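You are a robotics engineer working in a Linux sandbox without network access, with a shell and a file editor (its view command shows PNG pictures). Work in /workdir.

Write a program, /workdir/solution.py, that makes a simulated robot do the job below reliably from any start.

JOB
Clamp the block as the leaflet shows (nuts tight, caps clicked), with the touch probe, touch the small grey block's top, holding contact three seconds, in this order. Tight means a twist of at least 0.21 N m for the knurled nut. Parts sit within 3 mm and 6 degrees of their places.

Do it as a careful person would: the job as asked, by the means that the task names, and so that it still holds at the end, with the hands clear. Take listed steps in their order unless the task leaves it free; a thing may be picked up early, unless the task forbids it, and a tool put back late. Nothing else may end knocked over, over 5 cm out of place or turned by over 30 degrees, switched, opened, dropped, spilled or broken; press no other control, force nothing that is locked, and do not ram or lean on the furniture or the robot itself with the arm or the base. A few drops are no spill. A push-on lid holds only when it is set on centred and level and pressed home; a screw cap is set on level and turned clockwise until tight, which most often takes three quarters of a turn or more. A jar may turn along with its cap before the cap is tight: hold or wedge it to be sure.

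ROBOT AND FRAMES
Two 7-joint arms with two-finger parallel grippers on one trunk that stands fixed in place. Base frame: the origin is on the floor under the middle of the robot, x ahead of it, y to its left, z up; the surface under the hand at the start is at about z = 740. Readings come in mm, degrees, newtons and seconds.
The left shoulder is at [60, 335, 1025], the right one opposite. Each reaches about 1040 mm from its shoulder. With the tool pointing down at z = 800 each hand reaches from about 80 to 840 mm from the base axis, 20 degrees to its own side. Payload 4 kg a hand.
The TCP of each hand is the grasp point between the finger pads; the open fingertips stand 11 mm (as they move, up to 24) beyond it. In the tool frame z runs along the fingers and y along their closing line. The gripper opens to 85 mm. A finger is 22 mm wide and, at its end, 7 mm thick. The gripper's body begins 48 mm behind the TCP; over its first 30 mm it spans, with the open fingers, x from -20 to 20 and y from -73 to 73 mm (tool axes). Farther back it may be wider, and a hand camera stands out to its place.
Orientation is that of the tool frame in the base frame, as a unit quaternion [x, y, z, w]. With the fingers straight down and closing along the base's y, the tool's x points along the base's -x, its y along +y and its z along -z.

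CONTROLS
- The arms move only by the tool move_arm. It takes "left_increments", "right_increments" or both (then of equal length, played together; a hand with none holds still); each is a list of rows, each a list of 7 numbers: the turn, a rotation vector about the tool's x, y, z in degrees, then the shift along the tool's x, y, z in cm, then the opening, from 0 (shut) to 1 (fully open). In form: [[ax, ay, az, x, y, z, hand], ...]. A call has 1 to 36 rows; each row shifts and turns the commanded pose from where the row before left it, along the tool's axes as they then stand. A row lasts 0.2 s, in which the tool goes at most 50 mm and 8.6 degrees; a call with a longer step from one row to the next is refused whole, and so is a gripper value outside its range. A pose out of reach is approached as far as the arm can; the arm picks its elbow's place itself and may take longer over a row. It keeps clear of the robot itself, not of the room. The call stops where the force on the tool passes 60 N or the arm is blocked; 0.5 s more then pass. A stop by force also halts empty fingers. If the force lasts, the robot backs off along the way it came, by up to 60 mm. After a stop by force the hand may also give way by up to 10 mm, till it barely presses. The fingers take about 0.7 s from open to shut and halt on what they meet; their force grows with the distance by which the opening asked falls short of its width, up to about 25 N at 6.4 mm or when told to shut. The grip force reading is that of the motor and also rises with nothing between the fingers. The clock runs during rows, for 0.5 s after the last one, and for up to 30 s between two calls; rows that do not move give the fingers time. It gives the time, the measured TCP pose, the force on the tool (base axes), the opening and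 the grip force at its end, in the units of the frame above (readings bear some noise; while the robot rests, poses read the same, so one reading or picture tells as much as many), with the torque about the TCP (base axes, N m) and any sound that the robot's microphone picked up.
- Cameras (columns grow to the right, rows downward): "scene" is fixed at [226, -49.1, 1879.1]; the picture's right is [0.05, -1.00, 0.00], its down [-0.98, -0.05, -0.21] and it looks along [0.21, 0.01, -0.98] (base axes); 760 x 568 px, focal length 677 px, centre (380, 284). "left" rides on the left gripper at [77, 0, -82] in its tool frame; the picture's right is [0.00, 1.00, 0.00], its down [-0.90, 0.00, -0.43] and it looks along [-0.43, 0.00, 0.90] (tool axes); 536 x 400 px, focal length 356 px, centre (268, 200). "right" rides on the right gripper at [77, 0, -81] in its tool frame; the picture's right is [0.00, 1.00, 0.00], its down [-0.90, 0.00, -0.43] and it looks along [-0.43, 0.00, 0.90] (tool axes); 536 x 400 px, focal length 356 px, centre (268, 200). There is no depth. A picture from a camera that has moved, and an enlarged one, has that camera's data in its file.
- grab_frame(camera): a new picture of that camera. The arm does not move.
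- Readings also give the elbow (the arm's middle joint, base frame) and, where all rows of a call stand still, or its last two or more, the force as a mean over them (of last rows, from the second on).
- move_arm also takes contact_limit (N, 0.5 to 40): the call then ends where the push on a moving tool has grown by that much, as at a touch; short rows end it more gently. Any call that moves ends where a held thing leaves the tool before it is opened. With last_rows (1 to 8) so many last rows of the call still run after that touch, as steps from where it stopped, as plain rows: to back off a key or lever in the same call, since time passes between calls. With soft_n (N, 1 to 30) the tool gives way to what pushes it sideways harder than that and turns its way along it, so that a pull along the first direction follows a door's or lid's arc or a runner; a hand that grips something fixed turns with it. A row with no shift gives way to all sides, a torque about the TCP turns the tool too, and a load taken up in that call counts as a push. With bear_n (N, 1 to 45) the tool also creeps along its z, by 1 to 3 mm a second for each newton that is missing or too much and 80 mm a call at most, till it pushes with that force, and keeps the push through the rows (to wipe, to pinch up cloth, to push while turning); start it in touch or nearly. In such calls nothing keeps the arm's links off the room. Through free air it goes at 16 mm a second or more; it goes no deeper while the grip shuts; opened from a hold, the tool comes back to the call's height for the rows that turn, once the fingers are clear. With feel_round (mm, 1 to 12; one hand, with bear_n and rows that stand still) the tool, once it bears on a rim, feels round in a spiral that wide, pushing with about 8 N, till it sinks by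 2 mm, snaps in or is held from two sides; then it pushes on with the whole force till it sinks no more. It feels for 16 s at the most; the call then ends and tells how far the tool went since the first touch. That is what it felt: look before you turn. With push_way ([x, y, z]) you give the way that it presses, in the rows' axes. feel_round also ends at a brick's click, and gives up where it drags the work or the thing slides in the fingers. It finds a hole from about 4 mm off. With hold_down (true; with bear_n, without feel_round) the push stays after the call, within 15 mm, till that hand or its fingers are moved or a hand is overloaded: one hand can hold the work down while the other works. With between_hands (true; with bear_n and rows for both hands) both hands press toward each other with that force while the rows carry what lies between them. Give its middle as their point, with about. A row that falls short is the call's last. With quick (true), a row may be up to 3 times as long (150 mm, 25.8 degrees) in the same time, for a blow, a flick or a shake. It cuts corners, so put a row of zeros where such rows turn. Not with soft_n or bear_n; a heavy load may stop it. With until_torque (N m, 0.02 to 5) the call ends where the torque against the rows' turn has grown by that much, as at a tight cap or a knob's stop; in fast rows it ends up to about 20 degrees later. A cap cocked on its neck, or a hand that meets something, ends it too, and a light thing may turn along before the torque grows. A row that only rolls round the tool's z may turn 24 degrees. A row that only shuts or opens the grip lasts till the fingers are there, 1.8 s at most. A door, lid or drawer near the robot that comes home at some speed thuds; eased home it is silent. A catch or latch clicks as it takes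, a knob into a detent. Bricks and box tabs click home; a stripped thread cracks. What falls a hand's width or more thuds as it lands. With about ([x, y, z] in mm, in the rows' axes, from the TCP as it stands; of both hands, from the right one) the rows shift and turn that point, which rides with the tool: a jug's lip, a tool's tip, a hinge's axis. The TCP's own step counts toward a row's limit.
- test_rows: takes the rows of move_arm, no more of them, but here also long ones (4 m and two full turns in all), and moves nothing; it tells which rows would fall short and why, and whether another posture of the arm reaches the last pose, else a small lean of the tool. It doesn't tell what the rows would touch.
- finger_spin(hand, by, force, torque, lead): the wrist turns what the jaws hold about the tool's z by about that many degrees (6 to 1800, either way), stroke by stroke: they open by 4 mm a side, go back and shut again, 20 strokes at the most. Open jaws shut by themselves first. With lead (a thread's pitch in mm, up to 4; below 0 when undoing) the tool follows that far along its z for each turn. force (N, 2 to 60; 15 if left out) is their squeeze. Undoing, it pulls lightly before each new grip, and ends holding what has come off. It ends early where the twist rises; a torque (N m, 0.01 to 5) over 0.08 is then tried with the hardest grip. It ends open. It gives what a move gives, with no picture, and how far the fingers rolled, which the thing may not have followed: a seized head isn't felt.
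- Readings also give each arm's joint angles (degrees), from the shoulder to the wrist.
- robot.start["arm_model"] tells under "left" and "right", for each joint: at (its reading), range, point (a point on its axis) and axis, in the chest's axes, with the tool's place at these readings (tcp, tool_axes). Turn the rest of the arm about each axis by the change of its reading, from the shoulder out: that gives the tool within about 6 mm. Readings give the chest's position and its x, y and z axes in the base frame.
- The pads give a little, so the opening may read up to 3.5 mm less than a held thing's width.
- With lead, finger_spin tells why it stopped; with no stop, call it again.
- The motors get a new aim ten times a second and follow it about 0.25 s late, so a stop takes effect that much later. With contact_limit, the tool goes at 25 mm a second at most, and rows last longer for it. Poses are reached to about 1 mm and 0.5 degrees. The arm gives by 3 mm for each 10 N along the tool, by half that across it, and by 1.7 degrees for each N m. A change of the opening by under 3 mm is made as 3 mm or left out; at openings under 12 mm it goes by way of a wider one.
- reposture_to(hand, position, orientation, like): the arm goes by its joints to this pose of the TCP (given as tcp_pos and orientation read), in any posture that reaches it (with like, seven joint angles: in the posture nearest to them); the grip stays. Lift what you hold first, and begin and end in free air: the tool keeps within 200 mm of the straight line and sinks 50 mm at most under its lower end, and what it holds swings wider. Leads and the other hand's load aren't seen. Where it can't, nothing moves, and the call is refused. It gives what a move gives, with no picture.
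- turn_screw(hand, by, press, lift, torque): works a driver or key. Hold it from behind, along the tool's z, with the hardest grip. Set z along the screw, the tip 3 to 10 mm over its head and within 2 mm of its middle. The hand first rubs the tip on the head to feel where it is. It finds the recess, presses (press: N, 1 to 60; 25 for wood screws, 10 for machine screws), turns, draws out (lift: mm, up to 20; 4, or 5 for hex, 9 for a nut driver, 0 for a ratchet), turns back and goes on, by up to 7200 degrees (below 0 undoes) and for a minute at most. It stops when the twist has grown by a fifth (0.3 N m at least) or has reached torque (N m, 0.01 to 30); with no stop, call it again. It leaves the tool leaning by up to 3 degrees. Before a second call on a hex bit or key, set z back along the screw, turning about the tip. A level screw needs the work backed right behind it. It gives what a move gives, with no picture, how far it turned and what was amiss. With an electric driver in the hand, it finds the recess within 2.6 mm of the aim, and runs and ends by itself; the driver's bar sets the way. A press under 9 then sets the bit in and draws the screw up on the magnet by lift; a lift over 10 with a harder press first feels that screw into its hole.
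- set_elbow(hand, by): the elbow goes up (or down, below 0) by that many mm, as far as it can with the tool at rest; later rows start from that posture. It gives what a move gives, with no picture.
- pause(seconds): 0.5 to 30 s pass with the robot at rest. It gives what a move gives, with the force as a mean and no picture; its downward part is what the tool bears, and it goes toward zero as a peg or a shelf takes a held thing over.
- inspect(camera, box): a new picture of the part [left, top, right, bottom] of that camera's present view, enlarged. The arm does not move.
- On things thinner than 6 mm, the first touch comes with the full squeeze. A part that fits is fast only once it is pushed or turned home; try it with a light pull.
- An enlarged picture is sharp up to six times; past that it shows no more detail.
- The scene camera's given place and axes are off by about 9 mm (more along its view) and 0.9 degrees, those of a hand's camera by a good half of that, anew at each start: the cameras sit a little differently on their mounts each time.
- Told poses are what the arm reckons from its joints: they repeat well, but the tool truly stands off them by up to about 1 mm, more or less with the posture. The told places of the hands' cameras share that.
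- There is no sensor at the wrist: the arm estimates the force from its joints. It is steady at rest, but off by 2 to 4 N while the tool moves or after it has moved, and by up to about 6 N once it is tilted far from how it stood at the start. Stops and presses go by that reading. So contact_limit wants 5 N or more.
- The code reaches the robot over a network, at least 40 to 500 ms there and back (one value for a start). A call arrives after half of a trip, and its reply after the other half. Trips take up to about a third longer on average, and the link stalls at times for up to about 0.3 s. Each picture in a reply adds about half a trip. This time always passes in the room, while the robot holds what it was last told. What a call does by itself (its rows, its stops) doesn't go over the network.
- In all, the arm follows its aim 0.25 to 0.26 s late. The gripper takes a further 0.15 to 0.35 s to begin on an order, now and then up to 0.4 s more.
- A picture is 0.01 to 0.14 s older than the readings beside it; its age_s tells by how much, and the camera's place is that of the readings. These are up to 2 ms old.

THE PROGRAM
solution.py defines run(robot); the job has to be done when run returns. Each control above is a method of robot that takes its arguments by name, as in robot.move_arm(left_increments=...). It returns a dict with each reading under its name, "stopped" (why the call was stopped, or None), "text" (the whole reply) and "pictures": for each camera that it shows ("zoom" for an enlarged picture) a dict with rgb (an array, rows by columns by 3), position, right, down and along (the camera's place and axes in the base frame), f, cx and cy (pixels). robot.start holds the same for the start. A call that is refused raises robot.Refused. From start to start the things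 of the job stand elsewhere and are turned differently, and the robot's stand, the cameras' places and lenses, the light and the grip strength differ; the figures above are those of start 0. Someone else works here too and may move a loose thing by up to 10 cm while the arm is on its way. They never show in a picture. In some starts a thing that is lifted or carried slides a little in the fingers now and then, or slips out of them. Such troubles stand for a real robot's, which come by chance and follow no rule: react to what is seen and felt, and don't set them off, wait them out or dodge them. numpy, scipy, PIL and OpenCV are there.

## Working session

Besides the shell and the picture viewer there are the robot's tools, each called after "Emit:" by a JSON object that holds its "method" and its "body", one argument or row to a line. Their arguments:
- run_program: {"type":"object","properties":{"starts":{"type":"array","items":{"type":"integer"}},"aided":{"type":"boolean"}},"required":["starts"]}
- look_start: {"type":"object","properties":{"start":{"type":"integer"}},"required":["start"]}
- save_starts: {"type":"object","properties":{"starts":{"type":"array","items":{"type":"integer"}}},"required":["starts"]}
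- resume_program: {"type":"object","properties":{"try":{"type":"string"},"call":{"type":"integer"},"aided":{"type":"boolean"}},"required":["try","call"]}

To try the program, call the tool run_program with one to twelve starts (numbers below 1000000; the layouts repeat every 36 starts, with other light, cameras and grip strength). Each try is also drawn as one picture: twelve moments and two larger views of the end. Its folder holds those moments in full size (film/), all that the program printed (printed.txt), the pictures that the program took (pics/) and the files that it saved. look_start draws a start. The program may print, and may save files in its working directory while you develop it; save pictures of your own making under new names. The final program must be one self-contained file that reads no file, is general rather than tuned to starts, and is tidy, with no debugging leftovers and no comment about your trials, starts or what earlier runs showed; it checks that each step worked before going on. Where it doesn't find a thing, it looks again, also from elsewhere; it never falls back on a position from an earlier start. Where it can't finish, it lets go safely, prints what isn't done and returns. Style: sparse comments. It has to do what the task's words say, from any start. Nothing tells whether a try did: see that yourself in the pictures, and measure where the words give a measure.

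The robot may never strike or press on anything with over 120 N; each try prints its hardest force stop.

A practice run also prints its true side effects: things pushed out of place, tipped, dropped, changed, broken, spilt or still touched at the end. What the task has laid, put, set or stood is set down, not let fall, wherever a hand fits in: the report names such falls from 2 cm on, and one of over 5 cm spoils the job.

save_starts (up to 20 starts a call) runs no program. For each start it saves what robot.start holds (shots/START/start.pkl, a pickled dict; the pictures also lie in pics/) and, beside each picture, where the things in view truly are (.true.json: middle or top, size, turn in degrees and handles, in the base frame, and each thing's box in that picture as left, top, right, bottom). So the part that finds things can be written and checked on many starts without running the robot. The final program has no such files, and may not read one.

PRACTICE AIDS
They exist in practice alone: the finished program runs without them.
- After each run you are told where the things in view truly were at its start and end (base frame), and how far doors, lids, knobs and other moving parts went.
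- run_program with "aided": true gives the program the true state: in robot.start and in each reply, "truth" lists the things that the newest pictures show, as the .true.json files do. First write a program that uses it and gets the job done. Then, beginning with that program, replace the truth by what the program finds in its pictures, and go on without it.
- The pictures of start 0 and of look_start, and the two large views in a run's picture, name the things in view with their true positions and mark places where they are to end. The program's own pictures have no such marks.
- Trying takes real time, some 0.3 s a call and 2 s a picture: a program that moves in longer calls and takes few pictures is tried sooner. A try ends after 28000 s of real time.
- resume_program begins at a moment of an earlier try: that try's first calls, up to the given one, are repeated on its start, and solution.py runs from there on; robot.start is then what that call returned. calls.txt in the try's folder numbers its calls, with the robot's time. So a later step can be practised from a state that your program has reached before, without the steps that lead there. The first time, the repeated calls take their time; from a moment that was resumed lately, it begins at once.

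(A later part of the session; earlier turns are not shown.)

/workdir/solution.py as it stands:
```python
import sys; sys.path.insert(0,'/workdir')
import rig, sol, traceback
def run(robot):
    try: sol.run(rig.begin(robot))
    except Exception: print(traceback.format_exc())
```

Emit:
{"method": "run_program", "body": {
  "starts": [240,201,305,318]
}}

```text
start 240: the program ran to its end; ended at 2069 s after 853 calls; force stops 0; side effects: none; picture: runs/023_start240/film.png
truly, at the start (base frame, mm): locating pin middle [461.0, 144.0, 760.0], turned -132.0 degrees; locating pin middle [493.0, 320.0, 760.0], turned 132.0 degrees; locating pin middle [497.0, 276.0, 760.0], turned -167.0 degrees; locating pin middle [779.0, 46.0, 760.0], turned 101.0 degrees; copper chill plate middle [585.0, -238.0, 755.0], turned -90.0 degrees; small grey block middle [505.0, 9.0, 771.0], turned 81.0 degrees; heel post middle [763.0, 237.0, 753.0], turned -36.0 degrees; brass bush middle [499.0, 188.0, 746.0], turned -130.0 degrees; small strap clamp middle [770.0, -167.0, 746.0], turned 119.0 degrees; thick washer middle [664.0, 151.0, 767.0], turned 90.0 degrees; heel post middle [439.0, 236.0, 753.0], turned 126.0 degrees; brass bush middle [604.0, 239.0, 764.0], turned 154.0 degrees; small strap clamp middle [802.0, -313.0, 746.0], turned -94.0 degrees; thick washer middle [664.0, 197.0, 767.0], turned 90.0 degrees; knurled nut middle [562.0, 386.0, 748.0], turned 101.0 degrees; spatter cap middle [608.0, -55.0, 766.0], turned -38.0 degrees
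truly, at the end (base frame, mm): locating pin middle [610.0, 15.0, 763.0], turned -146.0 degrees; locating pin middle [680.0, 15.0, 763.0], turned 102.0 degrees; locating pin middle [610.0, -55.0, 763.0], turned 178.0 degrees; copper chill plate middle [645.0, -20.0, 761.0], turned -89.0 degrees; small grey block middle [645.0, -20.0, 795.0], turned 91.0 degrees; small strap clamp middle [645.0, 57.0, 776.0], turned 85.0 degrees; heel post middle [645.0, 85.0, 756.0], turned 79.0 degrees; small strap clamp middle [645.0, -96.0, 776.0], turned -90.0 degrees; knurled nut middle [645.0, 50.0, 794.0], turned 10.0 degrees; spatter cap middle [645.0, 50.0, 815.0], turned 61.0 degrees; touch probe middle [449.0, -310.0, 753.0], turned -30.0 degrees; yellow hose middle [512.0, -459.0, 744.0]; orange hose middle [512.0, -503.0, 744.0]; white hose middle [512.0, -415.0, 744.0]; black hose middle [512.0, -547.0, 744.0]; yellow hose plug middle [364.0, -459.0, 747.0], turned 90.0 degrees

start 201: the program ran to its end; ended at 1300 s after 567 calls; force stops 0; side effects: none; picture: runs/023_start201/film.png
truly, at the start (base frame, mm): locating pin middle [650.0, 217.0, 757.0], turned 70.0 degrees; locating pin middle [485.0, 206.0, 760.0], turned -99.0 degrees; locating pin middle [492.0, 70.0, 760.0], turned 69.0 degrees; locating pin middle [439.0, 353.0, 760.0], turned -97.0 degrees; copper chill plate middle [535.0, -138.0, 755.0], turned -90.0 degrees; small grey block middle [671.0, -284.0, 778.0], turned -140.0 degrees; heel post middle [442.0, 109.0, 753.0], turned 164.0 degrees; brass bush middle [625.0, 118.0, 764.0], turned -176.0 degrees; small strap clamp middle [332.0, -102.0, 746.0], turned 4.0 degrees; thick washer middle [614.0, 251.0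, 767.0], turned 90.0 degrees; heel post middle [736.0, 30.0, 753.0], turned -128.0 degrees; brass bush middle [427.0, 399.0, 746.0], turned 164.0 degrees; small strap clamp middle [709.0, -112.0, 746.0], turned -127.0 degrees; thick washer middle [614.0, 297.0, 767.0], turned 90.0 degrees; knurled nut middle [580.0, 103.0, 766.0], turned -118.0 degrees; spatter cap middle [566.0, 10.0, 766.0], turned 65.0 degrees
truly, at the end (base frame, mm): locating pin middle [560.0, 45.0, 763.0], turned 29.0 degrees; locating pin middle [630.0, 45.0, 763.0], turned -130.0 degrees; locating pin middle [630.0, 115.0, 763.0], turned 85.0 degrees; locating pin middle [560.0, 115.0, 763.0], turned -141.0 degrees; copper chill plate middle [596.0, 80.0, 761.0], turned -90.0 degrees; small grey block middle [595.0, 80.0, 795.0], turned -89.0 degrees; heel post middle [595.0, 185.0, 756.0], turned 134.0 degrees; small strap clamp middle [595.0, 157.0, 776.0], turned 89.0 degrees; thick washer middle [595.0, 10.0, 784.0], turned 62.0 degrees; heel post middle [595.0, -24.0, 756.0], turned -98.0 degrees; small strap clamp middle [596.0, 3.0, 776.0], turned -90.0 degrees; thick washer middle [595.0, 150.0, 784.0], turned 89.0 degrees; knurled nut middle [595.0, 10.0, 794.0], turned 168.0 degrees; spatter cap middle [595.0, 150.0, 815.0], turned 51.0 degrees; knurled nut middle [595.0, 150.0, 794.0], turned -25.0 degrees; spatter cap middle [595.0, 10.0, 815.0], turned 74.0 degrees

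start 305: the program ran to its end; ended at 1803 s after 816 calls; force stops 0; side effects: none; picture: runs/023_start305/film.png
truly, at the start (base frame, mm): locating pin middle [474.0, 43.0, 760.0], turned -24.0 degrees; locating pin middle [775.0, 69.0, 760.0], turned -77.0 degrees; locating pin middle [418.0, 167.0, 760.0], turned -156.0 degrees; locating pin middle [583.0, 125.0, 760.0], turned -162.0 degrees; copper chill plate middle [585.0, -238.0, 755.0], turned -90.0 degrees; small grey block middle [694.0, -330.0, 773.0], turned 23.0 degrees; heel post middle [460.0, 278.0, 753.0], turned 179.0 degrees; brass bush middle [624.0, -105.0, 764.0], turned -22.0 degrees; small strap clamp middle [816.0, -310.0, 746.0], turned 71.0 degrees; thick washer middle [664.0, 151.0, 767.0], turned 90.0 degrees; heel post middle [759.0, 257.0, 753.0], turned 62.0 degrees; brass bush middle [755.0, 145.0, 746.0], turned -171.0 degrees; small strap clamp middle [422.0, -85.0, 746.0], turned -160.0 degrees; thick washer middle [664.0, 197.0, 767.0], turned 90.0 degrees; knurled nut middle [569.0, 226.0, 766.0], turned 109.0 degrees; spatter cap middle [704.0, 66.0, 766.0], turned 23.0 degrees
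truly, at the end (base frame, mm): locating pin middle [610.0, -54.0, 763.0], turned -163.0 degrees; locating pin middle [610.0, 15.0, 763.0], turned 168.0 degrees; copper chill plate middle [645.0, -20.0, 761.0], turned 89.0 degrees; small grey block middle [645.0, -19.0, 795.0], turned 90.0 degrees; heel post middle [645.0, 85.0, 756.0], turned 134.0 degrees; small strap clamp middle [645.0, 58.0, 776.0], turned 90.0 degrees; thick washer middle [645.0, 50.0, 784.0], turned 62.0 degrees; small strap clamp middle [645.0, -96.0, 776.0], turned -90.0 degrees; thick washer middle [645.0, -89.0, 784.0], turned 77.0 degrees; knurled nut middle [645.0, 50.0, 794.0], turned 41.0 degrees; spatter cap middle [645.0, -90.0, 815.0], turned 8.0 degrees; knurled nut middle [645.0, -90.0, 794.0], turned -32.0 degrees; spatter cap middle [645.0, 50.0, 815.0], turned -63.0 degrees; touch probe middle [563.0, -359.0, 755.0], turned 51.0 degrees; yellow hose middle [512.0, -459.0, 744.0]; orange hose middle [512.0, -503.0, 744.0]

start 318: the program ran to its end; ended at 1513 s after 705 calls; force stops 0; side effects: none; picture: runs/023_start318/film.png
truly, at the start (base frame, mm): locating pin middle [421.0, 129.0, 760.0], turned -153.0 degrees; locating pin middle [418.0, 348.0, 748.0], turned 89.0 degrees; locating pin middle [671.0, 173.0, 748.0], turned -88.0 degrees; locating pin middle [371.0, 301.0, 760.0], turned -160.0 degrees; copper chill plate middle [495.0, -186.0, 755.0], turned -86.0 degrees; small grey block middle [390.0, 5.0, 771.0], turned -39.0 degrees; heel post middle [669.0, -65.0, 753.0], turned -64.0 degrees; brass bush middle [608.0, 201.0, 764.0], turned 132.0 degrees; small strap clamp middle [680.0, -225.0, 746.0], turned -55.0 degrees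; thick washer middle [564.0, 201.0, 767.0], turned 90.0 degrees; heel post middle [666.0, 6.0, 753.0], turned -83.0 degrees; brass bush middle [516.0, -18.0, 764.0], turned -1.0 degrees; small strap clamp middle [407.0, -93.0, 746.0], turned -159.0 degrees; thick washer middle [564.0, 247.0, 767.0], turned 90.0 degrees; knurled nut middle [661.0, 246.0, 748.0], turned 150.0 degrees; spatter cap middle [492.0, 100.0, 766.0], turned 171.0 degrees
truly, at the end (base frame, mm): locating pin middle [580.0, 65.0, 763.0], turned -153.0 degrees; locating pin middle [510.0, -5.0, 763.0], turned 152.0 degrees; locating pin middle [510.0, 65.0, 763.0], turned -64.0 degrees; locating pin middle [580.0, -5.0, 763.0], turned -145.0 degrees; copper chill plate middle [546.0, 31.0, 761.0], turned -90.0 degrees; small grey block middle [545.0, 31.0, 795.0], turned -90.0 degrees; brass bush middle [545.0, 101.0, 764.0], turned 116.0 degrees; small strap clamp middle [545.0, 107.0, 776.0], turned 90.0 degrees; thick washer middle [545.0, 100.0, 784.0], turned 63.0 degrees; heel post middle [545.0, 135.0, 756.0], turned -128.0 degrees; small strap clamp middle [546.0, -46.0, 776.0], turned -90.0 degrees; thick washer middle [545.0, -40.0, 784.0], turned 63.0 degrees; knurled nut middle [545.0, 100.0, 794.0], turned 78.0 degrees; spatter cap middle [545.0, 100.0, 815.0], turned 173.0 degrees; knurled nut middle [545.0, -40.0, 794.0], turned 111.0 degrees; spatter cap middle [545.0, -40.0, 815.0], turned -108.0 degrees
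```

```bash
cd /workdir; cp final.py solution.py; ./sm 023; ./lg 023_start240 420 | grep -n -A70 'hop.*<nut' | grep -v 'built\|plate error' | head -110
```

```text
== runs/023_start201 held 1 snap 2 tight 2 thud 0
520 1218/1302/111 off track left (np.float64(7.202656442493001), np.float64(0.19906055256540706)) ["left joints allow a turn about the tool's z of: [210.0, -210.0]", 'che
== runs/023_start240 held 1 snap 2 tight 2 thud 0
186 350/423/81 MISHAP brass bush: not where it was  
280 517/583/102 MISHAP brass bush: slipped out of the hand  
339 612/672/108 MISHAP brass bush: slipped out of the hand  
659 1510/1647/174 MISHAP knurled nut: not home  
738 1883/2044/185 off track left (np.float64(9.252792043846732), np.float64(0.3626620595688126)) ["left joints allow a turn about the tool's z of: [210.0, -210.0]", 'ches
763 1921/2085/187 off track right (np.float64(7.100860788917843), np.float64(0.7307655331322346)) ["right joints allow a turn about the tool's z of: [260.0, -180.0]", 'ch
798 1974/2157/189 MISHAP touch probe: slipped out of the hand  
== runs/023_start305 held 1 snap 2 tight 2 thud 1
255 470/558/105 MISHAP copper plate: slipped out of the hand  
397 686/767/118 MISHAP strap clamp: slipped out of the hand  
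697 1600/1722/207 MISHAP touch probe: slipped out of the hand  
== runs/023_start318 held 1 snap 2 tight 2 thud 0
389 655/758/126 MISHAP strap clamp: slipped out of the hand  
604 1355/1503/182 off track left (np.float64(7.0989280642094155), np.float64(0.5459611139216738)) ["left joints allow a turn about the tool's z of: [240.0, -170.0]", 'che
617 1371/1520/184 MISHAP spatter cap: the fingers did not close on it  
661 1452/1613/200 off track right (np.float64(6.972043036014069), np.float64(0.3827907690716696)) ["right joints allow a turn about the tool's z of: [280.0, -200.0]", 'ch
230:621 1094 hop 12.0 left grip 0 c0.0 <nut [560.8, 387.4, 748.1] t0 h151 m0.67> (c0.0 yaw0 tilt0 open42 rise0.0) -> <nut [644.4, 51.0, 793.8] t0 h0 m1.00> (c0.0 yaw-30 tilt0 open42 rise0.0) 
231-624 1102 sight <nut [560.7, 387.5, 748.1] t0 h159 m0.69> [-0.16 0.1 -0. ] [n068]
232-626 1106 down None [0.93 -0.96 0.02] [-1.1 -1.2 -2.1] 
233-627 1107 shut 29.2 30.4 [0.33 -0.16 -0.18] [-1.1 -0.9 -2.1] 
234-632 1114 load 0.68 0.68 [-0.44 -0.24 0.27] [0. 0.18 -0. ] 29.2 [n069]
237-635 1118 feed None [0.12 -0.27 26.64] [-1.3 -2.6 -2.8] 
238-636 1121 feed STOP8 touch[-0.58 0.03 7.34] [2. -0.5 1.1] 
239-637 1184 spin [-1.28 -0.27 2.64] 44.4 [0.2 -0.4 -2.6] None ['chest axes: [[1.0, 0.0, 0.0], [0.0, 1.0, 0.0], [0.0, 0.0, 1.0]]', 'fingers rolled: 900.0', 'strokes: 6'] 
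240-639 1245 spin [-0.58 -0.07 -2.06] 44.4 [-1.3 -0.8 -1. ] None ['chest axes: [[1.0, 0.0, 0.0], [0.0, 1.0, 0.0], [0.0, 0.0, 1.0]]', 'fingers rolled: 710.0', 'strokes: 5'] 
241-641 1307 spin [-0.88 0.13 -0.56] 44.4 [-1. -0.1 -1.9] None ['chest axes: [[1.0, 0.0, 0.0], [0.0, 1.0, 0.0], [0.0, 0.0, 1.0]]', 'fingers rolled: 720.0', 'strokes: 5'] 
242-643 1368 spin [-1.08 -0.17 2.04] 44.4 [-0.8 -0.5 -2. ] None ['chest axes: [[1.0, 0.0, 0.0], [0.0, 1.0, 0.0], [0.0, 0.0, 1.0]]', 'fingers rolled: 428.0', 'strokes: 5'] 
243-645 1429 spin [-0.68 -0.57 1.14] 44.9 [-0.9 -0.7 -2.3] None ['chest axes: [[1.0, 0.0, 0.0], [0.0, 1.0, 0.0], [0.0, 0.0, 1.0]]', 'fingers rolled: 660.0', 'strokes: 5'] 
244-647 1491 spin [-0.78 0.53 2.04] 44.9 [-1.4 -0.7 -1.6] None ['chest axes: [[1.0, 0.0, 0.0], [0.0, 1.0, 0.0], [0.0, 0.0, 1.0]]', 'fingers rolled: 541.0', 'strokes: 6'] 
245-653 1496 confirm <nut [644.5, 50.7, 793.3] t0 h-17 m0.64> [0.09 -0.37 -0.54] False [n070]
246-659 1510 examine [644.44 51.03 793.8 ] <nut [644.4, 51.1, 793.9] t0 h118 m0.62> [36, 35, 36] [n071]
247-659 1510 MISHAP knurled nut: not home 
248-661 1518 sight <nut [644.4, 51.7, 793.9] t0 h133 m0.61> [-0.03 0.58 -0. ] [n072]
249-663 1521 down None [0.25 -0.16 -0.88] [-0.6 -1.9 -2.3] 
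250-664 1523 shut 29.2 30.4 [-0.05 -0.46 -0.38] [-1.5 -2.9 -1.9] 
251-666 1525 feed None [0. 0. 0.06] [-1.9 -1.5 1.6] 
252-667 1577 spin [-0.3 -0.1 0.86] 43.9 [0.2 -2. -2.5] the twist at the wrist rose to the torque asked for ['fingers rolled: 351.0', 'strokes: 6', 'stopped: the twist at the wrist rose to the torque asked for'] 
253-672 1581 confirm <nut [644.5, 51.4, 793.8] t0 h79 m0.69> [0.04 0.38 -0.01] True [n073]
254-672 1581 == checkpoint 672 
255:672 1581 hop 21.0 left grip 14 c0.2 <nut [645.4, 286.3, 766.1] t0 h156 m0.65> (c0.4 yaw-15 tilt14 open42 rise0.0) -> <nut [479.5, -24.5, 748.0] t0 h0 m1.00> (c0.4 yaw-45 tilt14 open42 rise0.0) 
256-674 1589 sight <nut [645.2, 286.7, 766.1] t0 h150 m0.65> [-0.23 0.46 0. ] [n074]
257-676 1592 down None [0.26 -0.83 0.49] [0. -1. 1.6] 
258-677 1594 shut 29.5 30.4 [0.26 -1.03 0.59] [0.2 -1.4 1.5] 
259-681 1599 load 0.68 0.68 [-0.1 -0.47 0.1 ] [-0. 0.23 0. ] 29.5 [n075]
260-683 1603 set down None [0.33 0.1 0.35] [-0.9 -3.5 -2.2] 
261-690 1614 strap <clamp [644.2, -96.1, 775.9] t0 h90 m1.00> 0.3211647496052777 <clamp [644.6, -96.0, 775.9] t0 h90 m0.57> [n076]
262:690 1614 hop 12.0 right grip 0 c0.0 <nut [479.5, -24.5, 748.0] t0 h132 m1.00> (c0.0 yaw29 tilt0 open42 rise0.0) -> <nut [644.6, -89.0, 793.8] t0 h0 m1.00> (c0.0 yaw29 tilt0 open42 rise0.0) 
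263-693 1623 sight <nut [479.6, -25.3, 748.0] t0 h-79 m0.63> [0.06 -0.78 0. ] [n077]
264-695 1626 down None [-0.12 0.43 -0.12] [-0.9 1.2 1.5] 
265-696 1628 shut 29.5 30.4 [-0.22 0.33 -0.32] [-0.7 1.4 1.6] 
266-701 1634 load 0.7 0.7 [-0.04 0.47 0.36] [0.01 0.27 -0. ] 29.5 [n078]
269-704 1639 feed None [-0.17 0.2 25.64] [0. 1.6 2.1] 
270-705 1642 feed STOP8 touch[-0.07 -0. 7.34] [-0.4 -0.6 3.6] 
271-706 1705 spin [0.53 -0. 4.94] 44.9 [-0.3 2.4 0.2] None ['chest axes: [[1.0, 0.0, 0.0], [0.0, 1.0, 0.0], [0.0, 0.0, 1.0]]', 'fingers rolled: 900.0', 'strokes: 6'] 
272-708 1767 spin [-0.27 -0.2 -0.76] 44.4 [-0.4 -0.1 -0.2] None ['chest axes: [[1.0, 0.0, 0.0], [0.0, 1.0, 0.0], [0.0, 0.0, 1.0]]', 'fingers rolled: 730.0', 'strokes: 5'] 
273-710 1838 spin [0.13 -0.7 0.74] 43.9 [-1.5 0.7 0.3] the twist at the wrist rose to the torque asked for ['fingers rolled: 579.0', 'strokes: 6', 'stopped: the twist at the wrist rose to the torque asked for'] 
274-715 1842 confirm <nut [644.3, -89.1, 793.6] t0 h154 m0.64> [-0.26 -0.1 -0.21] True [n079]
275-715 1842 == checkpoint 715 
276-715 1842 hop 15.0 left grip 0 c0.8 <cap [404.5, 15.5, 748.0] t0 h66 m0.55> (c0.3 yaw-45 tilt0 open27 rise0.0) -> <cap [644.4, 51.0, 814.2] t0 h0 m1.00> (c2.0 yaw-30 tilt0 open23 rise0.0) 
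277-718 1852 sight <cap [404.9, 15.4, 748.0] t0 h-45 m0.59> [0.41 -0.16 -0. ] [n080]
278-720 1856 down None [0.58 -0.06 0.37] [-0.9 -1.6 -0.4] 
279-721 1857 shut 16.1 16 [0.38 0.14 0.47] [-1.2 -1.8 -0.4] 
280-726 1863 load 0.67 0.67 [-0.69 -0.16 0.13] [0.01 -0.2 -0. ] 16.1 [n081]
283-729 1868 feed None [-0.02 0.06 6.02] [0.3 -0.9 -1.7] 
284-730 1869 feed None [-0.02 -0.04 3.72] [-0.7 0.6 -2.3] 
285-731 1871 feed None [0.48 -0.14 2.02] [-2.7 0.6 2.5] 
286-732 1873 >> heard: snap 
287-732 1873 press [645.5 50. 830.5] [-5.3 1.9 9.1] 
288-736 1877 confirm <cap [644.5, 51.4, 815.1] t0 h-77 m0.37> [0.01 0.38 0.93] True [n082]
289-736 1877 == checkpoint 736 
290-737 1879 hop 15.0 right grip 0 c0.8 <cap [404.5, -74.5, 748.0] t0 h0 m0.53> (c0.3 yaw29 tilt0 open27 rise0.0) -> <cap [644.6, -89.0, 814.2] t0 h0 m1.00> (c2.0 yaw29 tilt0 open23 rise0.0) 
291-738 1883 off track left (np.float64(9.252792043846732), np.float64(0.3626620595688126)) ["left joints allow a turn about the tool's z of: [210.0, -210.0]", 'chest position: [-0.1, -0.0, 1024.8]', 'chest axes: [[1.0, 0.0001, 0.0], [-0.0001, 1.0, 0.0], [0.0, 0.0, 1.0]]'] [-28.5, 15.7, -8.9, 90.2, 0.3, 69.3, 19.7] [-20.66 14.55 0. 89.79 -2.07 70.48 21.26] 
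292-741 1887 sight <cap [405.5, -74.6, 748.0] t0 h28 m0.64> [1. -0.12 -0. ] [n083]
293-743 1891 down None [0.35 -0.13 -0.34] [-0.9 -1.3 1.3] 
294-744 1892 shut 15.6 16 [0.25 0.07 0.76] [-1.1 -1.1 1.4] 
295-749 1899 load 0.66 0.66 [-0.22 0.26 0.17] [0. -0.15 0. ] 15.6 [n084]
298-752 1904 feed None [-0.15 0.1 5.76] [-0.9 1.3 2. ] 
299-753 1904 feed None [-0.05 -0.2 3.26] [0. 1.3 3. ] 
300-754 1906 feed None [0.25 0.2 1.76] [-1.6 -0.3 8.1] 
301-755 1909 press [645.16 -88.54 834.9 ] [-1.3 -0.3 10.5] 
302-756 1911 >> heard: snap 
303-756 1911 press [646.56 -87.84 826.6 ] [-3. -2. 16.8] 
304-761 1916 confirm <cap [644.7, -89.3, 814.9] t0 h-4 m0.39> [0.11 -0.32 0.75] True [n085]
305-761 1916 == checkpoint 761 
306-762 1918 hop 18.2 right grip 45 c0.5 <probe [461.1, -290.1, 753.3] t92 h48 m0.55> (c3.6 yaw48 tilt47 open37 rise0.0) -> <probe [644.5, -19.0, 887.2] t0 h0 m1.00> (c4.1 yaw105 tilt45 open37 rise0.0) 
307-763 1921 off track right (np.float64(7.100860788917843), np.float64(0.7307655331322346)) ["right joints allow a turn about the tool's z of: [260.0, -180.0]", 'chest position: [-0.1, -0.0, 1024.8]', 'chest axes: [[1.0, 0.0, 0.0], [0.0, 1.0, 0.0], [0.0, 0.0, 1.0]]'] [20.2, 58.0, -1.4, 72.3, 21.1, 94.1, 20.3] [21.46 57.29 0. 71.53 19.67 94.62 20.98] 
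308-765 1922 sight <probe [461.3, -289.1, 753.3] t92 h49 m0.50> [0.2 1.06 -0. ] [n086]
309-767 1926 down None [0.56 -0.91 0.08] [-1.9 2.1 1.2] 
310-768 1927 shut 25.9 25.4 [0.46 -0.91 0.28] [-2.1 2.3 2. ] 
311-773 1937 load 0.22 0.22 [-0.09 -0.11 -0.07] [-0.03 0.38 -0.03] 25.9 [n087]
314-777 1946 touch [-0.23 0.04 2.47] 1.6 [-0.3 -0.6 1.5] 
315-794 1965 held [0.27 -0.06 2.37] 1.6 [np.float64(7.8), np.float64(7.7), np.float64(7.8), np.float64(7.6)] [n088]
316-797 1972 load 0.13 0.15 [0.36 -0.06 0.7 ] [118.79 -0.08 -121.61] 25.9 [n089]
317-798 1974 MISHAP touch probe: slipped out of the hand 
318-798 1974 == checkpoint 798 
319-845 2045 leads [<probe [449.1, -309.4, 754.6] t90 h60 m0.49>] [] [n090]
320-852 2064 examine [449.13 -309.38 754.63] <probe [448.0, -310.1, 753.6] t89 h59 m0.54> [36, 36, 37] [n091]
321-852 2064 search [<probe [448.0, -310.1, 753.6] t89 h59 m0.54>] {} 
322-852 2064 == checkpoint 852 
323-852 2064 == checkpoint 852 
```

```bash
cd /workdir; sed -n '634,648p' runs/023_start240/calls.txt; grep -h -E ' spin ' runs/02[01]_*/log.txt | sed -E "s/\['chest axes[^']*', //" | cut -c1-230 | awk '{$1="";$2="";print}' | grep -v "fingers rolled: 900" | sed -E 's/the twist at the wrist rose to the torque asked for/ASKED/g' | head -90
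```

```text
634 1116.2 s move_arm
635 1118.4 s move_arm
636 1121.0 s move_arm
637 1184.5 s finger_spin
638 1185.4 s move_arm
639 1245.1 s finger_spin
640 1246.4 s move_arm
641 1307.3 s finger_spin
642 1308.4 s move_arm
643 1368.2 s finger_spin
644 1369.2 s move_arm
645 1429.2 s finger_spin
646 1430.1 s move_arm
647 1491.0 s finger_spin
648 1491.9 s move_arm
  spin [-0.61 -0.23 3.1 ] 44.4 [-0.4 0.6 0.4] [-0.11 -0.03 0.08] None ['chest position: [0.1, -0.1, 1024.7]', 'chest axes: [[1.0, 0.0, 0.0], [0.0, 1.0, 0.0], [0.0, 0.0, 1.0]]', 'fingers rolled: 920.0', 'strokes: 6
  spin [-0.51 0.27 0.1 ] 44.4 [-1. 1. 0.4] [-0.1 -0.16 0.02] None ['chest position: [0.1, -0.1, 1024.7]', 'chest axes: [[1.0, 0.0, 0.0], [0.0, 1.0, 0.0], [0.0, 0.0, 1.0]]', 'fingers rolled: 720.0', 'strokes: 5
  spin [-0.91 -0.33 -0.3 ] 44.4 [0.3 0.5 0.8] [-0.17 0.05 0.06] ASKED 'fingers rolled: 552.0', 'strokes: 6', 'stopped: the twist at the wrist rose to the torque asked fo
  spin [-0.59 -0.12 1.06] 44.0 [0.2 1.5 0.4] [-0.23 0.03 -0.02] None ['chest position: [0.1, -0.1, 1024.7]', 'chest axes: [[1.0, 0.0, 0.0], [0.0, 1.0, 0.0], [0.0, 0.0, 1.0]]', 'fingers rolled: 910.0', 'strokes: 6']
  spin [-0.49 -0.32 1.36] 44.4 [ 0.4 1.7 -0.1] [-0.35 0.06 0.04] ASKED 'fingers rolled: 373.0', 'strokes: 6', 'stopped: the twist at the wrist rose to the torque ask
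  spin [-0.09 0.21 3.56] 44.3 [ 1.2 -0.7 3.2] [0.05 0.03 0.04] None ['chest position: [-0.1, 0.0, 1024.8]', 'chest axes: [[1.0, 0.0, 0.0], [0.0, 1.0, 0.0], [0.0, 0.0, 1.0]]', 'fingers rolled: 910.0', 'strokes: 6'
  spin [-0.09 0.31 0.66] 44.3 [2.5 1.4 0.9] [-0.28 0.29 0.13] ASKED 'fingers rolled: 373.0', 'strokes: 5', 'stopped: the twist at the wrist rose to the torque asked
  spin [0.81 0.3 0.18] 45.1 [ 1.1 1.1 -0.6] [-0.02 -0.01 0.1 ] None ['chest position: [-0.1, 0.0, 1024.8]', 'chest axes: [[1.0, 0.0, 0.0], [0.0, 1.0, 0.0], [0.0, 0.0, 1.0]]', 'fingers rolled: 910.0', 'strokes: 6
  spin [0.51 0.2 2.38] 44.3 [ 0.8 1.9 -0.2] [-0.38 0.07 0.04] ASKED 'fingers rolled: 398.0', 'strokes: 5', 'stopped: the twist at the wrist rose to the torque asked
  spin [ 0.08 -0.24 -0.04] 44.8 [-1. -0.7 1.5] [ 0.03 -0.15 0.14] None ['chest position: [-0.1, 0.0, 1024.8]', 'chest axes: [[1.0, 0.0, 0.0], [0.0, 1.0, 0.0], [0.0, 0.0, 1.0]]', 'fingers rolled: 720.0', 'strokes
  spin [-0.32 -0.54 1.16] 45.2 [-2.1 -2. 0.6] [ 0.25 -0.16 0.03] it turns too hard, or the strokes slip, at about 0.30 N m 'fingers rolled: 540.0', 'strokes: 6', 'stopped: it turns too hard, or the strokes slip
  spin [-0.52 0.16 2.66] 44.4 [ 0.9 -2.1 1.5] [0.16 0.17 0.28] ASKED 'fingers rolled: 2.0', 'strokes: 2', 'stopped: the twist at the wrist rose to the torque asked f
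  spin [-0.71 0.34 4.99] 44.8 [-1.6 -0.5 1.4] [ 0.02 -0.24 0.16] None ['chest position: [-0.1, 0.0, 1024.8]', 'chest axes: [[1.0, 0.0, 0.0], [0.0, 1.0, 0.0], [0.0, 0.0, 1.0]]', 'fingers rolled: 890.0', 'strokes
  spin [-0.51 0.34 -0.31] 44.4 [-2.1 -0.3 1.5] [ 0.05 -0.23 0.2 ] None ['chest position: [-0.1, 0.0, 1024.8]', 'chest axes: [[1.0, 0.0, 0.0], [0.0, 1.0, 0.0], [0.0, 0.0, 1.0]]', 'fingers rolled: 730.0', 'strokes
  spin [-0.31 0.24 1.59] 44.4 [-2. -0.3 1.9] [ 0.01 -0.36 0.18] ASKED 'fingers rolled: 554.0', 'strokes: 6', 'stopped: the twist at the wrist rose to the torque as
  spin [ 0.17 -0.25 0.23] 44.5 [-0.6 -0.7 0.7] [ 0.1 -0.07 0.06] None ['chest position: [-0.0, 0.0, 1024.8]', 'chest axes: [[1.0, 0.0, 0.0], [0.0, 1.0, 0.0], [0.0, 0.0, 1.0]]', 'fingers rolled: 720.0', 'strokes:
  spin [-0.23 -0.25 0.93] 44.5 [ 1. -1.1 0.5] [ 0.13 0.03 -0.14] ASKED 'fingers rolled: 579.0', 'strokes: 6', 'stopped: the twist at the wrist rose to the torque ask
  spin [-0.17 -0.35 5.01] 44.7 [0.2 0.3 0.7] [-0.01 -0.09 0.01] None ['chest position: [-0.0, 0.0, 1024.8]', 'chest axes: [[1.0, 0.0, 0.0], [0.0, 1.0, 0.0], [0.0, 0.0, 1.0]]', 'fingers rolled: 910.0', 'strokes: 6'
  spin [-0.07 -0.15 1.11] 44.5 [1.2 0.4 0. ] [-0.13 0. 0.02] None ['chest position: [-0.0, 0.0, 1024.8]', 'chest axes: [[1.0, 0.0, 0.0], [0.0, 1.0, 0.0], [0.0, 0.0, 1.0]]', 'fingers rolled: 890.0', 'strokes: 6'
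  spin [-0.57 -0.15 1.31] 44.5 [ 1.7 0.1 -0.8] [0.13 0.22 0.07] ASKED 'fingers rolled: 380.0', 'strokes: 5', 'stopped: the twist at the wrist rose to the torque asked
  spin [-0.31 0.28 4.93] 44.4 [ 0.4 -1.2 1.2] [ 0.03 -0.05 0.04] None ['chest position: [-0.1, 0.1, 1024.7]', 'chest axes: [[1.0, 0.0, 0.0], [0.0, 1.0, 0.0], [0.0, 0.0, 1.0]]', 'fingers rolled: 910.0', 'strokes: 6
  spin [-0.01 -0.22 -1.07] 44.0 [ 0.4 -0.6 0.5] [-0.14 -0.06 -0.15] None ['chest position: [-0.1, 0.1, 1024.7]', 'chest axes: [[1.0, 0.0, 0.0], [0.0, 1.0, 0.0], [0.0, 0.0, 1.0]]', 'fingers rolled: 720.0', 'strokes: 5
  spin [-0.41 -0.12 1.93] 44.4 [ 0.1 0.6 -0.5] [-0.11 -0.04 -0.08] ASKED 'fingers rolled: 554.0', 'strokes: 6', 'stopped: the twist at the wrist rose to the torque asked
  spin [-0.07 -0.4 4.57] 45.2 [ 1.7 -0.7 -2. ] [ 0.19 0. -0.03] None ['chest position: [-0.1, 0.1, 1024.7]', 'chest axes: [[1.0, 0.0, 0.0], [0.0, 1.0, 0.0], [0.0, 0.0, 1.0]]', 'fingers rolled: 920.0', 'strokes:
  spin [ 0.83 -0.4 0.17] 44.4 [ 1. -0.3 -2.1] [ 0.05 -0.17 0.04] ASKED 'fingers rolled: 374.0', 'strokes: 5', 'stopped: the twist at the wrist rose to the torque ask
  spin [-0.7 0.12 1.87] 45.3 [ 1.5 -1. 2.5] [0.16 0.19 0.08] None ['chest position: [-0.1, 0.0, 1024.7]', 'chest axes: [[1.0, 0.0, 0.0], [0.0, 1.0, 0.0], [0.0, 0.0, 1.0]]', 'fingers rolled: 920.0', 'strokes: 6']
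  spin [-0.8 0.72 0.17] 45.3 [ 0.8 -2. 0.9] [0.27 0.1 0.03] None ['chest position: [-0.1, 0.0, 1024.7]', 'chest axes: [[1.0, 0.0, 0.0], [0.0, 1.0, 0.0], [0.0, 0.0, 1.0]]', 'fingers rolled: 720.0', 'strokes: 5']
  spin [-0.7 0.12 -0.23] 44.7 [ 0.4 -2.3 1.9] [0.25 0.09 0.08] it turns too hard, or the strokes slip, at about 0.24 N m 'fingers rolled: 500.0', 'strokes: 5', 'stopped: it turns too hard, or the strokes slip, at a
  spin [-0.5 -0.08 2.77] 44.4 [ 0.5 -0.7 0.4] [0.06 0.14 0.12] ASKED 'fingers rolled: 41.0', 'strokes: 2', 'stopped: ASKED
  spin [ 0.26 -0.21 4.66] 44.4 [-0.1 1.1 -0.3] [-0.06 -0.07 -0.11] None ['chest position: [-0.1, 0.0, 1024.7]', 'chest axes: [[1.0, 0.0, 0.0], [0.0, 1.0, 0.0], [0.0, 0.0, 1.0]]', 'fingers rolled: 890.0', 'strokes:
  spin [-0.94 -0.31 -0.24] 44.4 [-0.7 -0.8 0.5] [-0.01 -0.25 -0.02] ASKED 'fingers rolled: 391.0', 'strokes: 5', 'stopped: the twist at the wrist rose to the torque ask
  spin [-1.14 -0.2 -0.98] 44.5 [-0.7 0.5 2.5] [-0.01 -0.13 0.19] None ['chest position: [-0.1, 0.1, 1024.8]', 'chest axes: [[1.0, 0.0, 0.0], [0.0, 1.0, 0.0], [0.0, 0.0, 1.0]]', 'fingers rolled: 730.0', 'strokes: 5
  spin [-1.94 0.4 1.72] 44.5 [ 1.2 -0.2 -0.3] [0.12 0.12 0.16] ASKED 'fingers rolled: 579.0', 'strokes: 6', 'stopped: the twist at the wrist rose to the torque asked
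  spin [ 0.16 -0.17 4.54] 44.8 [-0.3 1.4 1.4] [-0.11 0.04 0.1 ] None ['chest position: [-0.1, 0.1, 1024.8]', 'chest axes: [[1.0, 0.0, 0.0], [0.0, 1.0, 0.0], [0.0, 0.0, 1.0]]', 'fingers rolled: 880.0', 'strokes:
  spin [-0.74 -0.27 -1.06] 45.1 [0.9 1.7 0.8] [-0.07 0.1 0.13] None ['chest position: [-0.1, 0.1, 1024.8]', 'chest axes: [[1.0, 0.0, 0.0], [0.0, 1.0, 0.0], [0.0, 0.0, 1.0]]', 'fingers rolled: 730.0', 'strokes: 5'
  spin [-1.04 -0.17 -0.06] 44.5 [ 0. 0.9 -0.3] [-0.08 0.04 0.11] ASKED 'fingers rolled: 586.0', 'strokes: 6', 'stopped: the twist at the wrist rose to the torque ask
  spin [-1.15 0.9 -0.73] 44.4 [0.3 0.5 0.7] [-0.16 0.17 0.09] None ['chest position: [-0.0, -0.0, 1024.9]', 'chest axes: [[1.0, 0.0, 0.0], [0.0, 1.0, 0.0], [0.0, 0.0, 1.0]]', 'fingers rolled: 720.0', 'strokes: 5
  spin [-1.15 0.7 0.27] 44.4 [2.1 1.8 0.8] [-0.28 0.39 0.06] ASKED 'fingers rolled: 558.0', 'strokes: 6', 'stopped: the twist at the wrist rose to the torque asked
  spin [-0.42 -0.48 4.54] 44.4 [-1. 0.1 0.5] [ 0.07 -0.04 -0.03] None ['chest position: [-0.0, -0.0, 1024.9]', 'chest axes: [[1.0, 0.0, 0.0], [0.0, 1.0, 0.0], [0.0, 0.0, 1.0]]', 'fingers rolled: 910.0', 'stroke
  spin [-1.02 -0.38 2.34] 44.4 [-1.8 -0.7 -0.5] [ 0.05 -0.06 -0.09] None ['chest position: [-0.0, -0.0, 1024.9]', 'chest axes: [[1.0, 0.0, 0.0], [0.0, 1.0, 0.0], [0.0, 0.0, 1.0]]', 'fingers rolled: 720.0', 'stroke
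  spin [-1.92 -0.48 0.54] 44.4 [1. 0.1 1. ] [ 0.09 0.26 -0.04] ASKED 'fingers rolled: 565.0', 'strokes: 6', 'stopped: the twist at the wrist rose to the torque asked
  spin [-0.99 0.92 4.27] 44.7 [1.4 0.2 0.2] [-0.04 0.03 0.14] None ['chest position: [-0.1, 0.1, 1024.7]', 'chest axes: [[1.0, 0.0, 0.0], [0.0, 1.0, 0.0], [0.0, 0.0, 1.0]]', 'fingers rolled: 930.0', 'strokes: 6']
  spin [-1.19 1.32 0.37] 44.7 [1.1 1.5 0.8] [-0.22 0.18 0.06] None ['chest position: [-0.1, 0.1, 1024.7]', 'chest axes: [[1.0, 0.0, 0.0], [0.0, 1.0, 0.0], [0.0, 0.0, 1.0]]', 'fingers rolled: 720.0', 'strokes: 5'
  spin [-0.39 0.62 1.17] 45.2 [ 1.6 -0.3 1.6] [-0.08 0.24 0.18] it turns too hard, or the strokes slip, at about 0.33 N m 'fingers rolled: 499.0', 'strokes: 5', 'stopped: it turns too hard, or the strokes slip,
  spin [0.51 0.22 2.47] 44.5 [1.2 0.7 1.2] [-0.35 0.06 -0.05] ASKED 'fingers rolled: 2.0', 'strokes: 2', 'stopped: ASKED']
  spin [-0.27 -0.09 3.94] 44.5 [0.6 1.5 1.3] [-0.21 0.35 0.04] None ['chest position: [-0.1, 0.1, 1024.7]', 'chest axes: [[1.0, 0.0, 0.0], [0.0, 1.0, 0.0], [0.0, 0.0, 1.0]]', 'fingers rolled: 910.0', 'strokes: 6'
  spin [-0.47 0.61 -0.26] 44.5 [1.1 0.6 1.1] [-0.14 0.37 -0.19] None ['chest position: [-0.1, 0.1, 1024.7]', 'chest axes: [[1.0, 0.0, 0.0], [0.0, 1.0, 0.0], [0.0, 0.0, 1.0]]', 'fingers rolled: 720.0', 'strokes: 5'
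  spin [-0.67 0.71 -0.16] 44.5 [0.4 0. 1.4] [-0.19 0.13 -0.03] it turns too hard, or the strokes slip, at about 0.30 N m 'fingers rolled: 500.0', 'strokes: 5', 'stopped: it turns too hard, or the strokes slip, at
  spin [-0.27 0.11 1.74] 44.5 [ 0.9 -0.1 1.1] [ 0.05 0.21 -0.01] ASKED 'fingers rolled: 1.0', 'strokes: 2', 'stopped: the twist at the wrist rose to the torque asked
  spin [-0.31 0.77 4.42] 44.8 [-0.3 0.4 -0.7] [ 0.05 -0.1 -0.02] None ['chest position: [-0.0, 0.1, 1024.9]', 'chest axes: [[1.0, 0.0, 0.0], [0.0, 1.0, 0.0], [0.0, 0.0, 1.0]]', 'fingers rolled: 890.0', 'strokes
  spin [-0.61 0.97 0.72] 44.5 [-0.9 1.4 -1.1] [-0.03 -0.09 -0.01] None ['chest position: [-0.0, 0.1, 1024.9]', 'chest axes: [[1.0, 0.0, 0.0], [0.0, 1.0, 0.0], [0.0, 0.0, 1.0]]', 'fingers rolled: 720.0', 'strokes
  spin [-0.21 -0.13 1.62] 44.5 [ 0.5 1.3 -1.7] [-0.12 0.01 -0.13] ASKED 'fingers rolled: 578.0', 'strokes: 6', 'stopped: the twist at the wrist rose to the torque as
  spin [-0.9 -0.39 -0.19] 44.5 [ 0.1 1.1 -1.3] [-0.21 -0.02 -0.18] None ['chest position: [-0.0, 0.1, 1024.9]', 'chest axes: [[1.0, 0.0, 0.0], [0.0, 1.0, 0.0], [0.0, 0.0, 1.0]]', 'fingers rolled: 910.0', 'strokes
  spin [-0.9 -0.79 1.51] 44.5 [ 0.9 1.8 -1.7] [-0.4 0.11 -0.2 ] ASKED 'fingers rolled: 398.0', 'strokes: 5', 'stopped: the twist at the wrist rose to the torque as
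  spin [-0.24 -0.16 2.28] 44.3 [-1.3 -1.8 0.5] [ 0.25 -0.16 -0.29] None ['chest position: [-0.2, 0.1, 1024.8]', 'chest axes: [[1.0, 0.0, 0.0], [0.0, 1.0, 0.0], [0.0, 0.0, 1.0]]', 'fingers rolled: 890.0', 'strokes: 6
  spin [-0.44 0.24 0.78] 44.6 [-1.4 -0.7 0.1] [ 0.27 -0.22 -0.2 ] ASKED 'fingers rolled: 400.0', 'strokes: 5', 'stopped: the twist at the wrist rose to the torque ask
  spin [-0.96 -0.39 0.22] 44.6 [-0.7 0.1 -0.1] [-0.02 0.07 0.07] None ['chest position: [-0.2, 0.1, 1024.8]', 'chest axes: [[1.0, 0.0, 0.0], [0.0, 1.0, 0.0], [0.0, 0.0, 1.0]]', 'fingers rolled: 720.0', 'strokes:
  spin [-1.06 -0.29 0.52] 45.7 [-0.8 -0.5 -0.8] [ 0.15 -0.08 0.19] None ['chest position: [-0.2, 0.1, 1024.8]', 'chest axes: [[1.0, 0.0, 0.0], [0.0, 1.0, 0.0], [0.0, 0.0, 1.0]]', 'fingers rolled: 644.0', 'strokes:
  spin [-1.46 0.61 1.72] 44.6 [ 1. 0.6 -1.2] [-0.08 0.22 0.08] ASKED 'fingers rolled: 427.0', 'strokes: 8', 'stopped: the twist at the wrist rose to the torque ask
  spin [0.34 0.11 0.69] 44.5 [ 0.1 0.2 -1.9] [ 0.03 -0.03 0.08] None ['chest position: [-0.2, -0.0, 1024.7]', 'chest axes: [[1.0, 0.0, 0.0], [0.0, 1.0, 0.0], [0.0, 0.0, 1.0]]', 'fingers rolled: 710.0', 'strokes: 5
  spin [-0.46 0.01 0.39] 44.5 [ 0.4 -0.2 -1. ] [0.08 0.19 0.12] ASKED 'fingers rolled: 579.0', 'strokes: 6', 'stopped: the twist at the wrist rose to the torque asked
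  spin [ 0.07 -0.19 4.99] 44.8 [ 0.1 1.1 -0.4] [-0.12 0.36 -0.01] None ['chest position: [-0.2, -0.0, 1024.7]', 'chest axes: [[1.0, 0.0, 0.0], [0.0, 1.0, 0.0], [0.0, 0.0, 1.0]]', 'fingers rolled: 890.0', 'strokes
  spin [ 0.17 0.11 -1.01] 44.5 [ 0. 0. -0.7] [0.08 0.3 0.06] None ['chest position: [-0.2, -0.0, 1024.7]', 'chest axes: [[1.0, 0.0, 0.0], [0.0, 1.0, 0.0], [0.0, 0.0, 1.0]]', 'fingers rolled: 720.0', 'strokes: 5
  spin [-0.43 -0.19 -0.01] 44.5 [ 0.5 -0.6 -0.9] [0.01 0.26 0.12] ASKED 'fingers rolled: 579.0', 'strokes: 6', 'stopped: the twist at the wrist rose to the torque asked
  spin [0.47 0.18 4.71] 44.6 [-0.6 -0.5 -0.1] [-0.04 -0.15 -0.04] None ['chest position: [-0.1, -0.2, 1024.6]', 'chest axes: [[1.0, 0.0, 0.0], [0.0, 1.0, 0.0], [0.0, 0.0, 1.0]]', 'fingers rolled: 930.0', 'strokes: 6']
  spin [ 0.87 0.68 -0.29] 44.6 [-0.3 0.4 -1.7] [-0.22 0. 0.04] None ['chest position: [-0.1, -0.2, 1024.6]', 'chest axes: [[1.0, 0.0, 0.0], [0.0, 1.0, 0.0], [0.0, 0.0, 1.0]]', 'fingers rolled: 720.0', 'strokes:
  spin [0.27 0.38 1.61] 44.6 [-1.6 0.3 -1.6] [-0.15 -0.26 -0.03] it turns too hard, or the strokes slip, at about 0.30 N m 'fingers rolled: 500.0', 'strokes: 5', 'stopped: it turns too hard, or the strokes slip, at
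  spin [0.67 0.08 2.81] 43.9 [-0.7 1. -1.2] [-0.28 -0.19 0.07] None ['chest position: [-0.1, -0.2, 1024.6]', 'chest axes: [[1.0, 0.0, 0.0], [0.0, 1.0, 0.0], [0.0, 0.0, 1.0]]', 'fingers rolled: 730.0', 'strokes: 5
  spin [0.57 0.38 2.31] 45.2 [-0.6 -0.2 -1.3] [-0.14 -0.03 0.1 ] None ['chest position: [-0.1, -0.2, 1024.6]', 'chest axes: [[1.0, 0.0, 0.0], [0.0, 1.0, 0.0], [0.0, 0.0, 1.0]]', 'fingers rolled: 720.0', 'strokes: 5
  spin [-0.23 0.68 1.71] 45.2 [-0.2 -1.2 -0.8] [0.04 0.04 0.15] None ['chest position: [-0.1, -0.2, 1024.6]', 'chest axes: [[1.0, 0.0, 0.0], [0.0, 1.0, 0.0], [0.0, 0.0, 1.0]]', 'fingers rolled: 720.0', 'strokes: 5
  spin [-0.9 0.3 0.96] 44.9 [ 0.4 0. -2.1] [-0.1 0.07 0.07] ASKED 'fingers rolled: 587.0', 'strokes: 7', 'stopped: the twist at the wrist rose to the torque ask
  spin [-0.56 0.56 -0.01] 43.9 [-1.3 -2.6 -1.9] [0.31 0.01 0.05] None ['chest position: [-0.1, -0.2, 1024.6]', 'chest axes: [[1.0, 0.0, 0.0], [0.0, 1.0, 0.0], [0.0, 0.0, 1.0]]', 'fingers rolled: 910.0', 'strokes: 6
  spin [-0.26 -0.04 0.79] 44.6 [-0.2 -0.1 -0.8] [-0.15 0.16 0.11] None ['chest position: [-0.1, -0.2, 1024.6]', 'chest axes: [[1.0, 0.0, 0.0], [0.0, 1.0, 0.0], [0.0, 0.0, 1.0]]', 'fingers rolled: 720.0', 'strokes
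  spin [-1.06 0.66 -0.51] 44.6 [-1.3 -1.5 -1.3] [ 0.16 -0.16 0.11] None ['chest position: [-0.1, -0.2, 1024.6]', 'chest axes: [[1.0, 0.0, 0.0], [0.0, 1.0, 0.0], [0.0, 0.0, 1.0]]', 'fingers rolled: 720.0', 'strokes
  spin [-0.16 0.36 2.99] 44.6 [ 1.3 -0.2 -1.4] [-0.12 0.25 0.14] ASKED 'fingers rolled: 435.0', 'strokes: 5', 'stopped: the twist at the wrist rose to the torque ask
  spin [-0.23 0.55 0.23] 44.6 [0.3 0. 0.1] [-0.09 0.08 -0.02] None ['chest position: [-0.1, -0.0, 1024.9]', 'chest axes: [[1.0, 0.0, 0.0], [0.0, 1.0, 0.0], [0.0, 0.0, 1.0]]', 'fingers rolled: 720.0', 'strokes: 5']
  spin [-0.23 0.45 -1.37] 43.9 [-0.5 -0.2 -2.3] [ 0.08 -0.2 0.07] ASKED 'fingers rolled: 578.0', 'strokes: 7', 'stopped: the twist at the wrist rose to the torque asked
  spin [-0.47 -0.09 2.65] 45.2 [ 0.3 0.7 -1.8] [ 0.02 0.16 -0.09] None ['chest position: [-0.1, -0.0, 1024.9]', 'chest axes: [[1.0, 0.0, 0.0], [0.0, 1.0, 0.0], [0.0, 0.0, 1.0]]', 'fingers rolled: 890.0', 'strokes:
  spin [-0.97 -0.39 2.15] 44.9 [ 1.4 -1. -0.7] [ 0.27 0.15 -0.09] None ['chest position: [-0.1, -0.0, 1024.9]', 'chest axes: [[1.0, 0.0, 0.0], [0.0, 1.0, 0.0], [0.0, 0.0, 1.0]]', 'fingers rolled: 720.0', 'strokes
  spin [-0.57 0.11 0.05] 44.9 [ 0.6 -1. -1.6] [ 0.37 0.22 -0.18] ASKED 'fingers rolled: 656.0', 'strokes: 6', 'stopped: the twist at the wrist rose to the torque ask
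  spin [-0.63 -0.04 4.97] 44.7 [-0.4 -1. 0.7] [ 0.46 0.01 -0.08] None ['chest position: [0.1, 0.0, 1024.7]', 'chest axes: [[1.0, 0.0, 0.0], [0.0, 1.0, 0.0], [0.0, 0.0, 1.0]]', 'fingers rolled: 920.0', 'strokes: 6'
  spin [-0.93 0.26 0.17] 44.3 [-0.8 -1.1 0.2] [ 0.4 -0.2 0.12] None ['chest position: [0.1, 0.0, 1024.7]', 'chest axes: [[1.0, 0.0, 0.0], [0.0, 1.0, 0.0], [0.0, 0.0, 1.0]]', 'fingers rolled: 720.0', 'strokes: 5'
  spin [-0.93 0.36 0.27] 44.3 [-0.6 -1.2 0.5] [0.27 0.09 0.02] ASKED 'fingers rolled: 553.0', 'strokes: 6', 'stopped: the twist at the wrist rose to the torque asked fo
  spin [ 0.3 -0.03 4.69] 44.7 [ 0. -0.4 -0.5] [0.2 0.12 0. ] None ['chest position: [0.1, 0.0, 1024.7]', 'chest axes: [[1.0, 0.0, 0.0], [0.0, 1.0, 0.0], [0.0, 0.0, 1.0]]', 'fingers rolled: 910.0', 'strokes: 6']
  spin [-0. 0.47 -0.01] 44.7 [-1.2 0.3 -1.7] [ 0.18 -0.26 0.08] None ['chest position: [0.1, 0.0, 1024.7]', 'chest axes: [[1.0, 0.0, 0.0], [0.0, 1.0, 0.0], [0.0, 0.0, 1.0]]', 'fingers rolled: 720.0', 'strokes: 5'
  spin [ 0.5 0.17 -0.11] 45.1 [-1.9 0.1 -0.5] [ 0.28 -0.16 0.13] ASKED 'fingers rolled: 587.0', 'strokes: 6', 'stopped: the twist at the wrist rose to the torque ask
  spin [-0.32 -0.2 4.92] 44.8 [-0.6 1.3 1.5] [-0.16 0.06 -0.06] None ['chest position: [0.0, 0.2, 1024.8]', 'chest axes: [[1.0, 0.0, 0.0], [0.0, 1.0, 0.0], [0.0, 0.0, 1.0]]', 'fingers rolled: 890.0', 'strokes: 6
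  spin [-0.22 0.3 -0.48] 44.8 [ 0.8 -1.1 1.5] [ 0.38 0.45 -0.13] None ['chest position: [0.0, 0.2, 1024.8]', 'chest axes: [[1.0, 0.0, 0.0], [0.0, 1.0, 0.0], [0.0, 0.0, 1.0]]', 'fingers rolled: 720.0', 'strokes:
  spin [ 0.08 -0.8 0.72] 44.5 [1.9 0.4 0.4] [ 0. 0.37 -0.05] ASKED 'fingers rolled: 583.0', 'strokes: 6', 'stopped: the twist at the wrist rose to the torque asked
  spin [-0.96 -0.17 0.59] 44.8 [ 0.8 -0.7 -3.6] [ 0.16 -0.1 -0.15] None ['chest position: [0.0, 0.2, 1024.8]', 'chest axes: [[1.0, 0.0, 0.0], [0.0, 1.0, 0.0], [0.0, 0.0, 1.0]]', 'fingers rolled: 710.0', 'strokes:
```

```bash
cd /workdir; cat > solution.py <<'EOF'
def show(robot,tag):
    o=robot.grab_frame(camera='left')
    T=o['truth']; T=T['things'] if isinstance(T,dict) else T
    for t in T:
        if any(k in t['name'] for k in('nut','strap','washer')) : print('   ',tag,{k:v for k,v in t.items() if k not in('box','size')})
def run(robot):
    print(robot.start['text'])
    show(robot,'0')
    for i in range(10):
        o=robot.finger_spin(hand='left',by=140,force=15,lead=1.25,torque=0.35)
        print(i,o['time'],o['left_tcp_pos'],o['left_ft_torque'],o['left_joint angles'][6],o['stopped'],o['text'].splitlines()[-3:])
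        show(robot,i)
EOF
```

```text
(no output)
```

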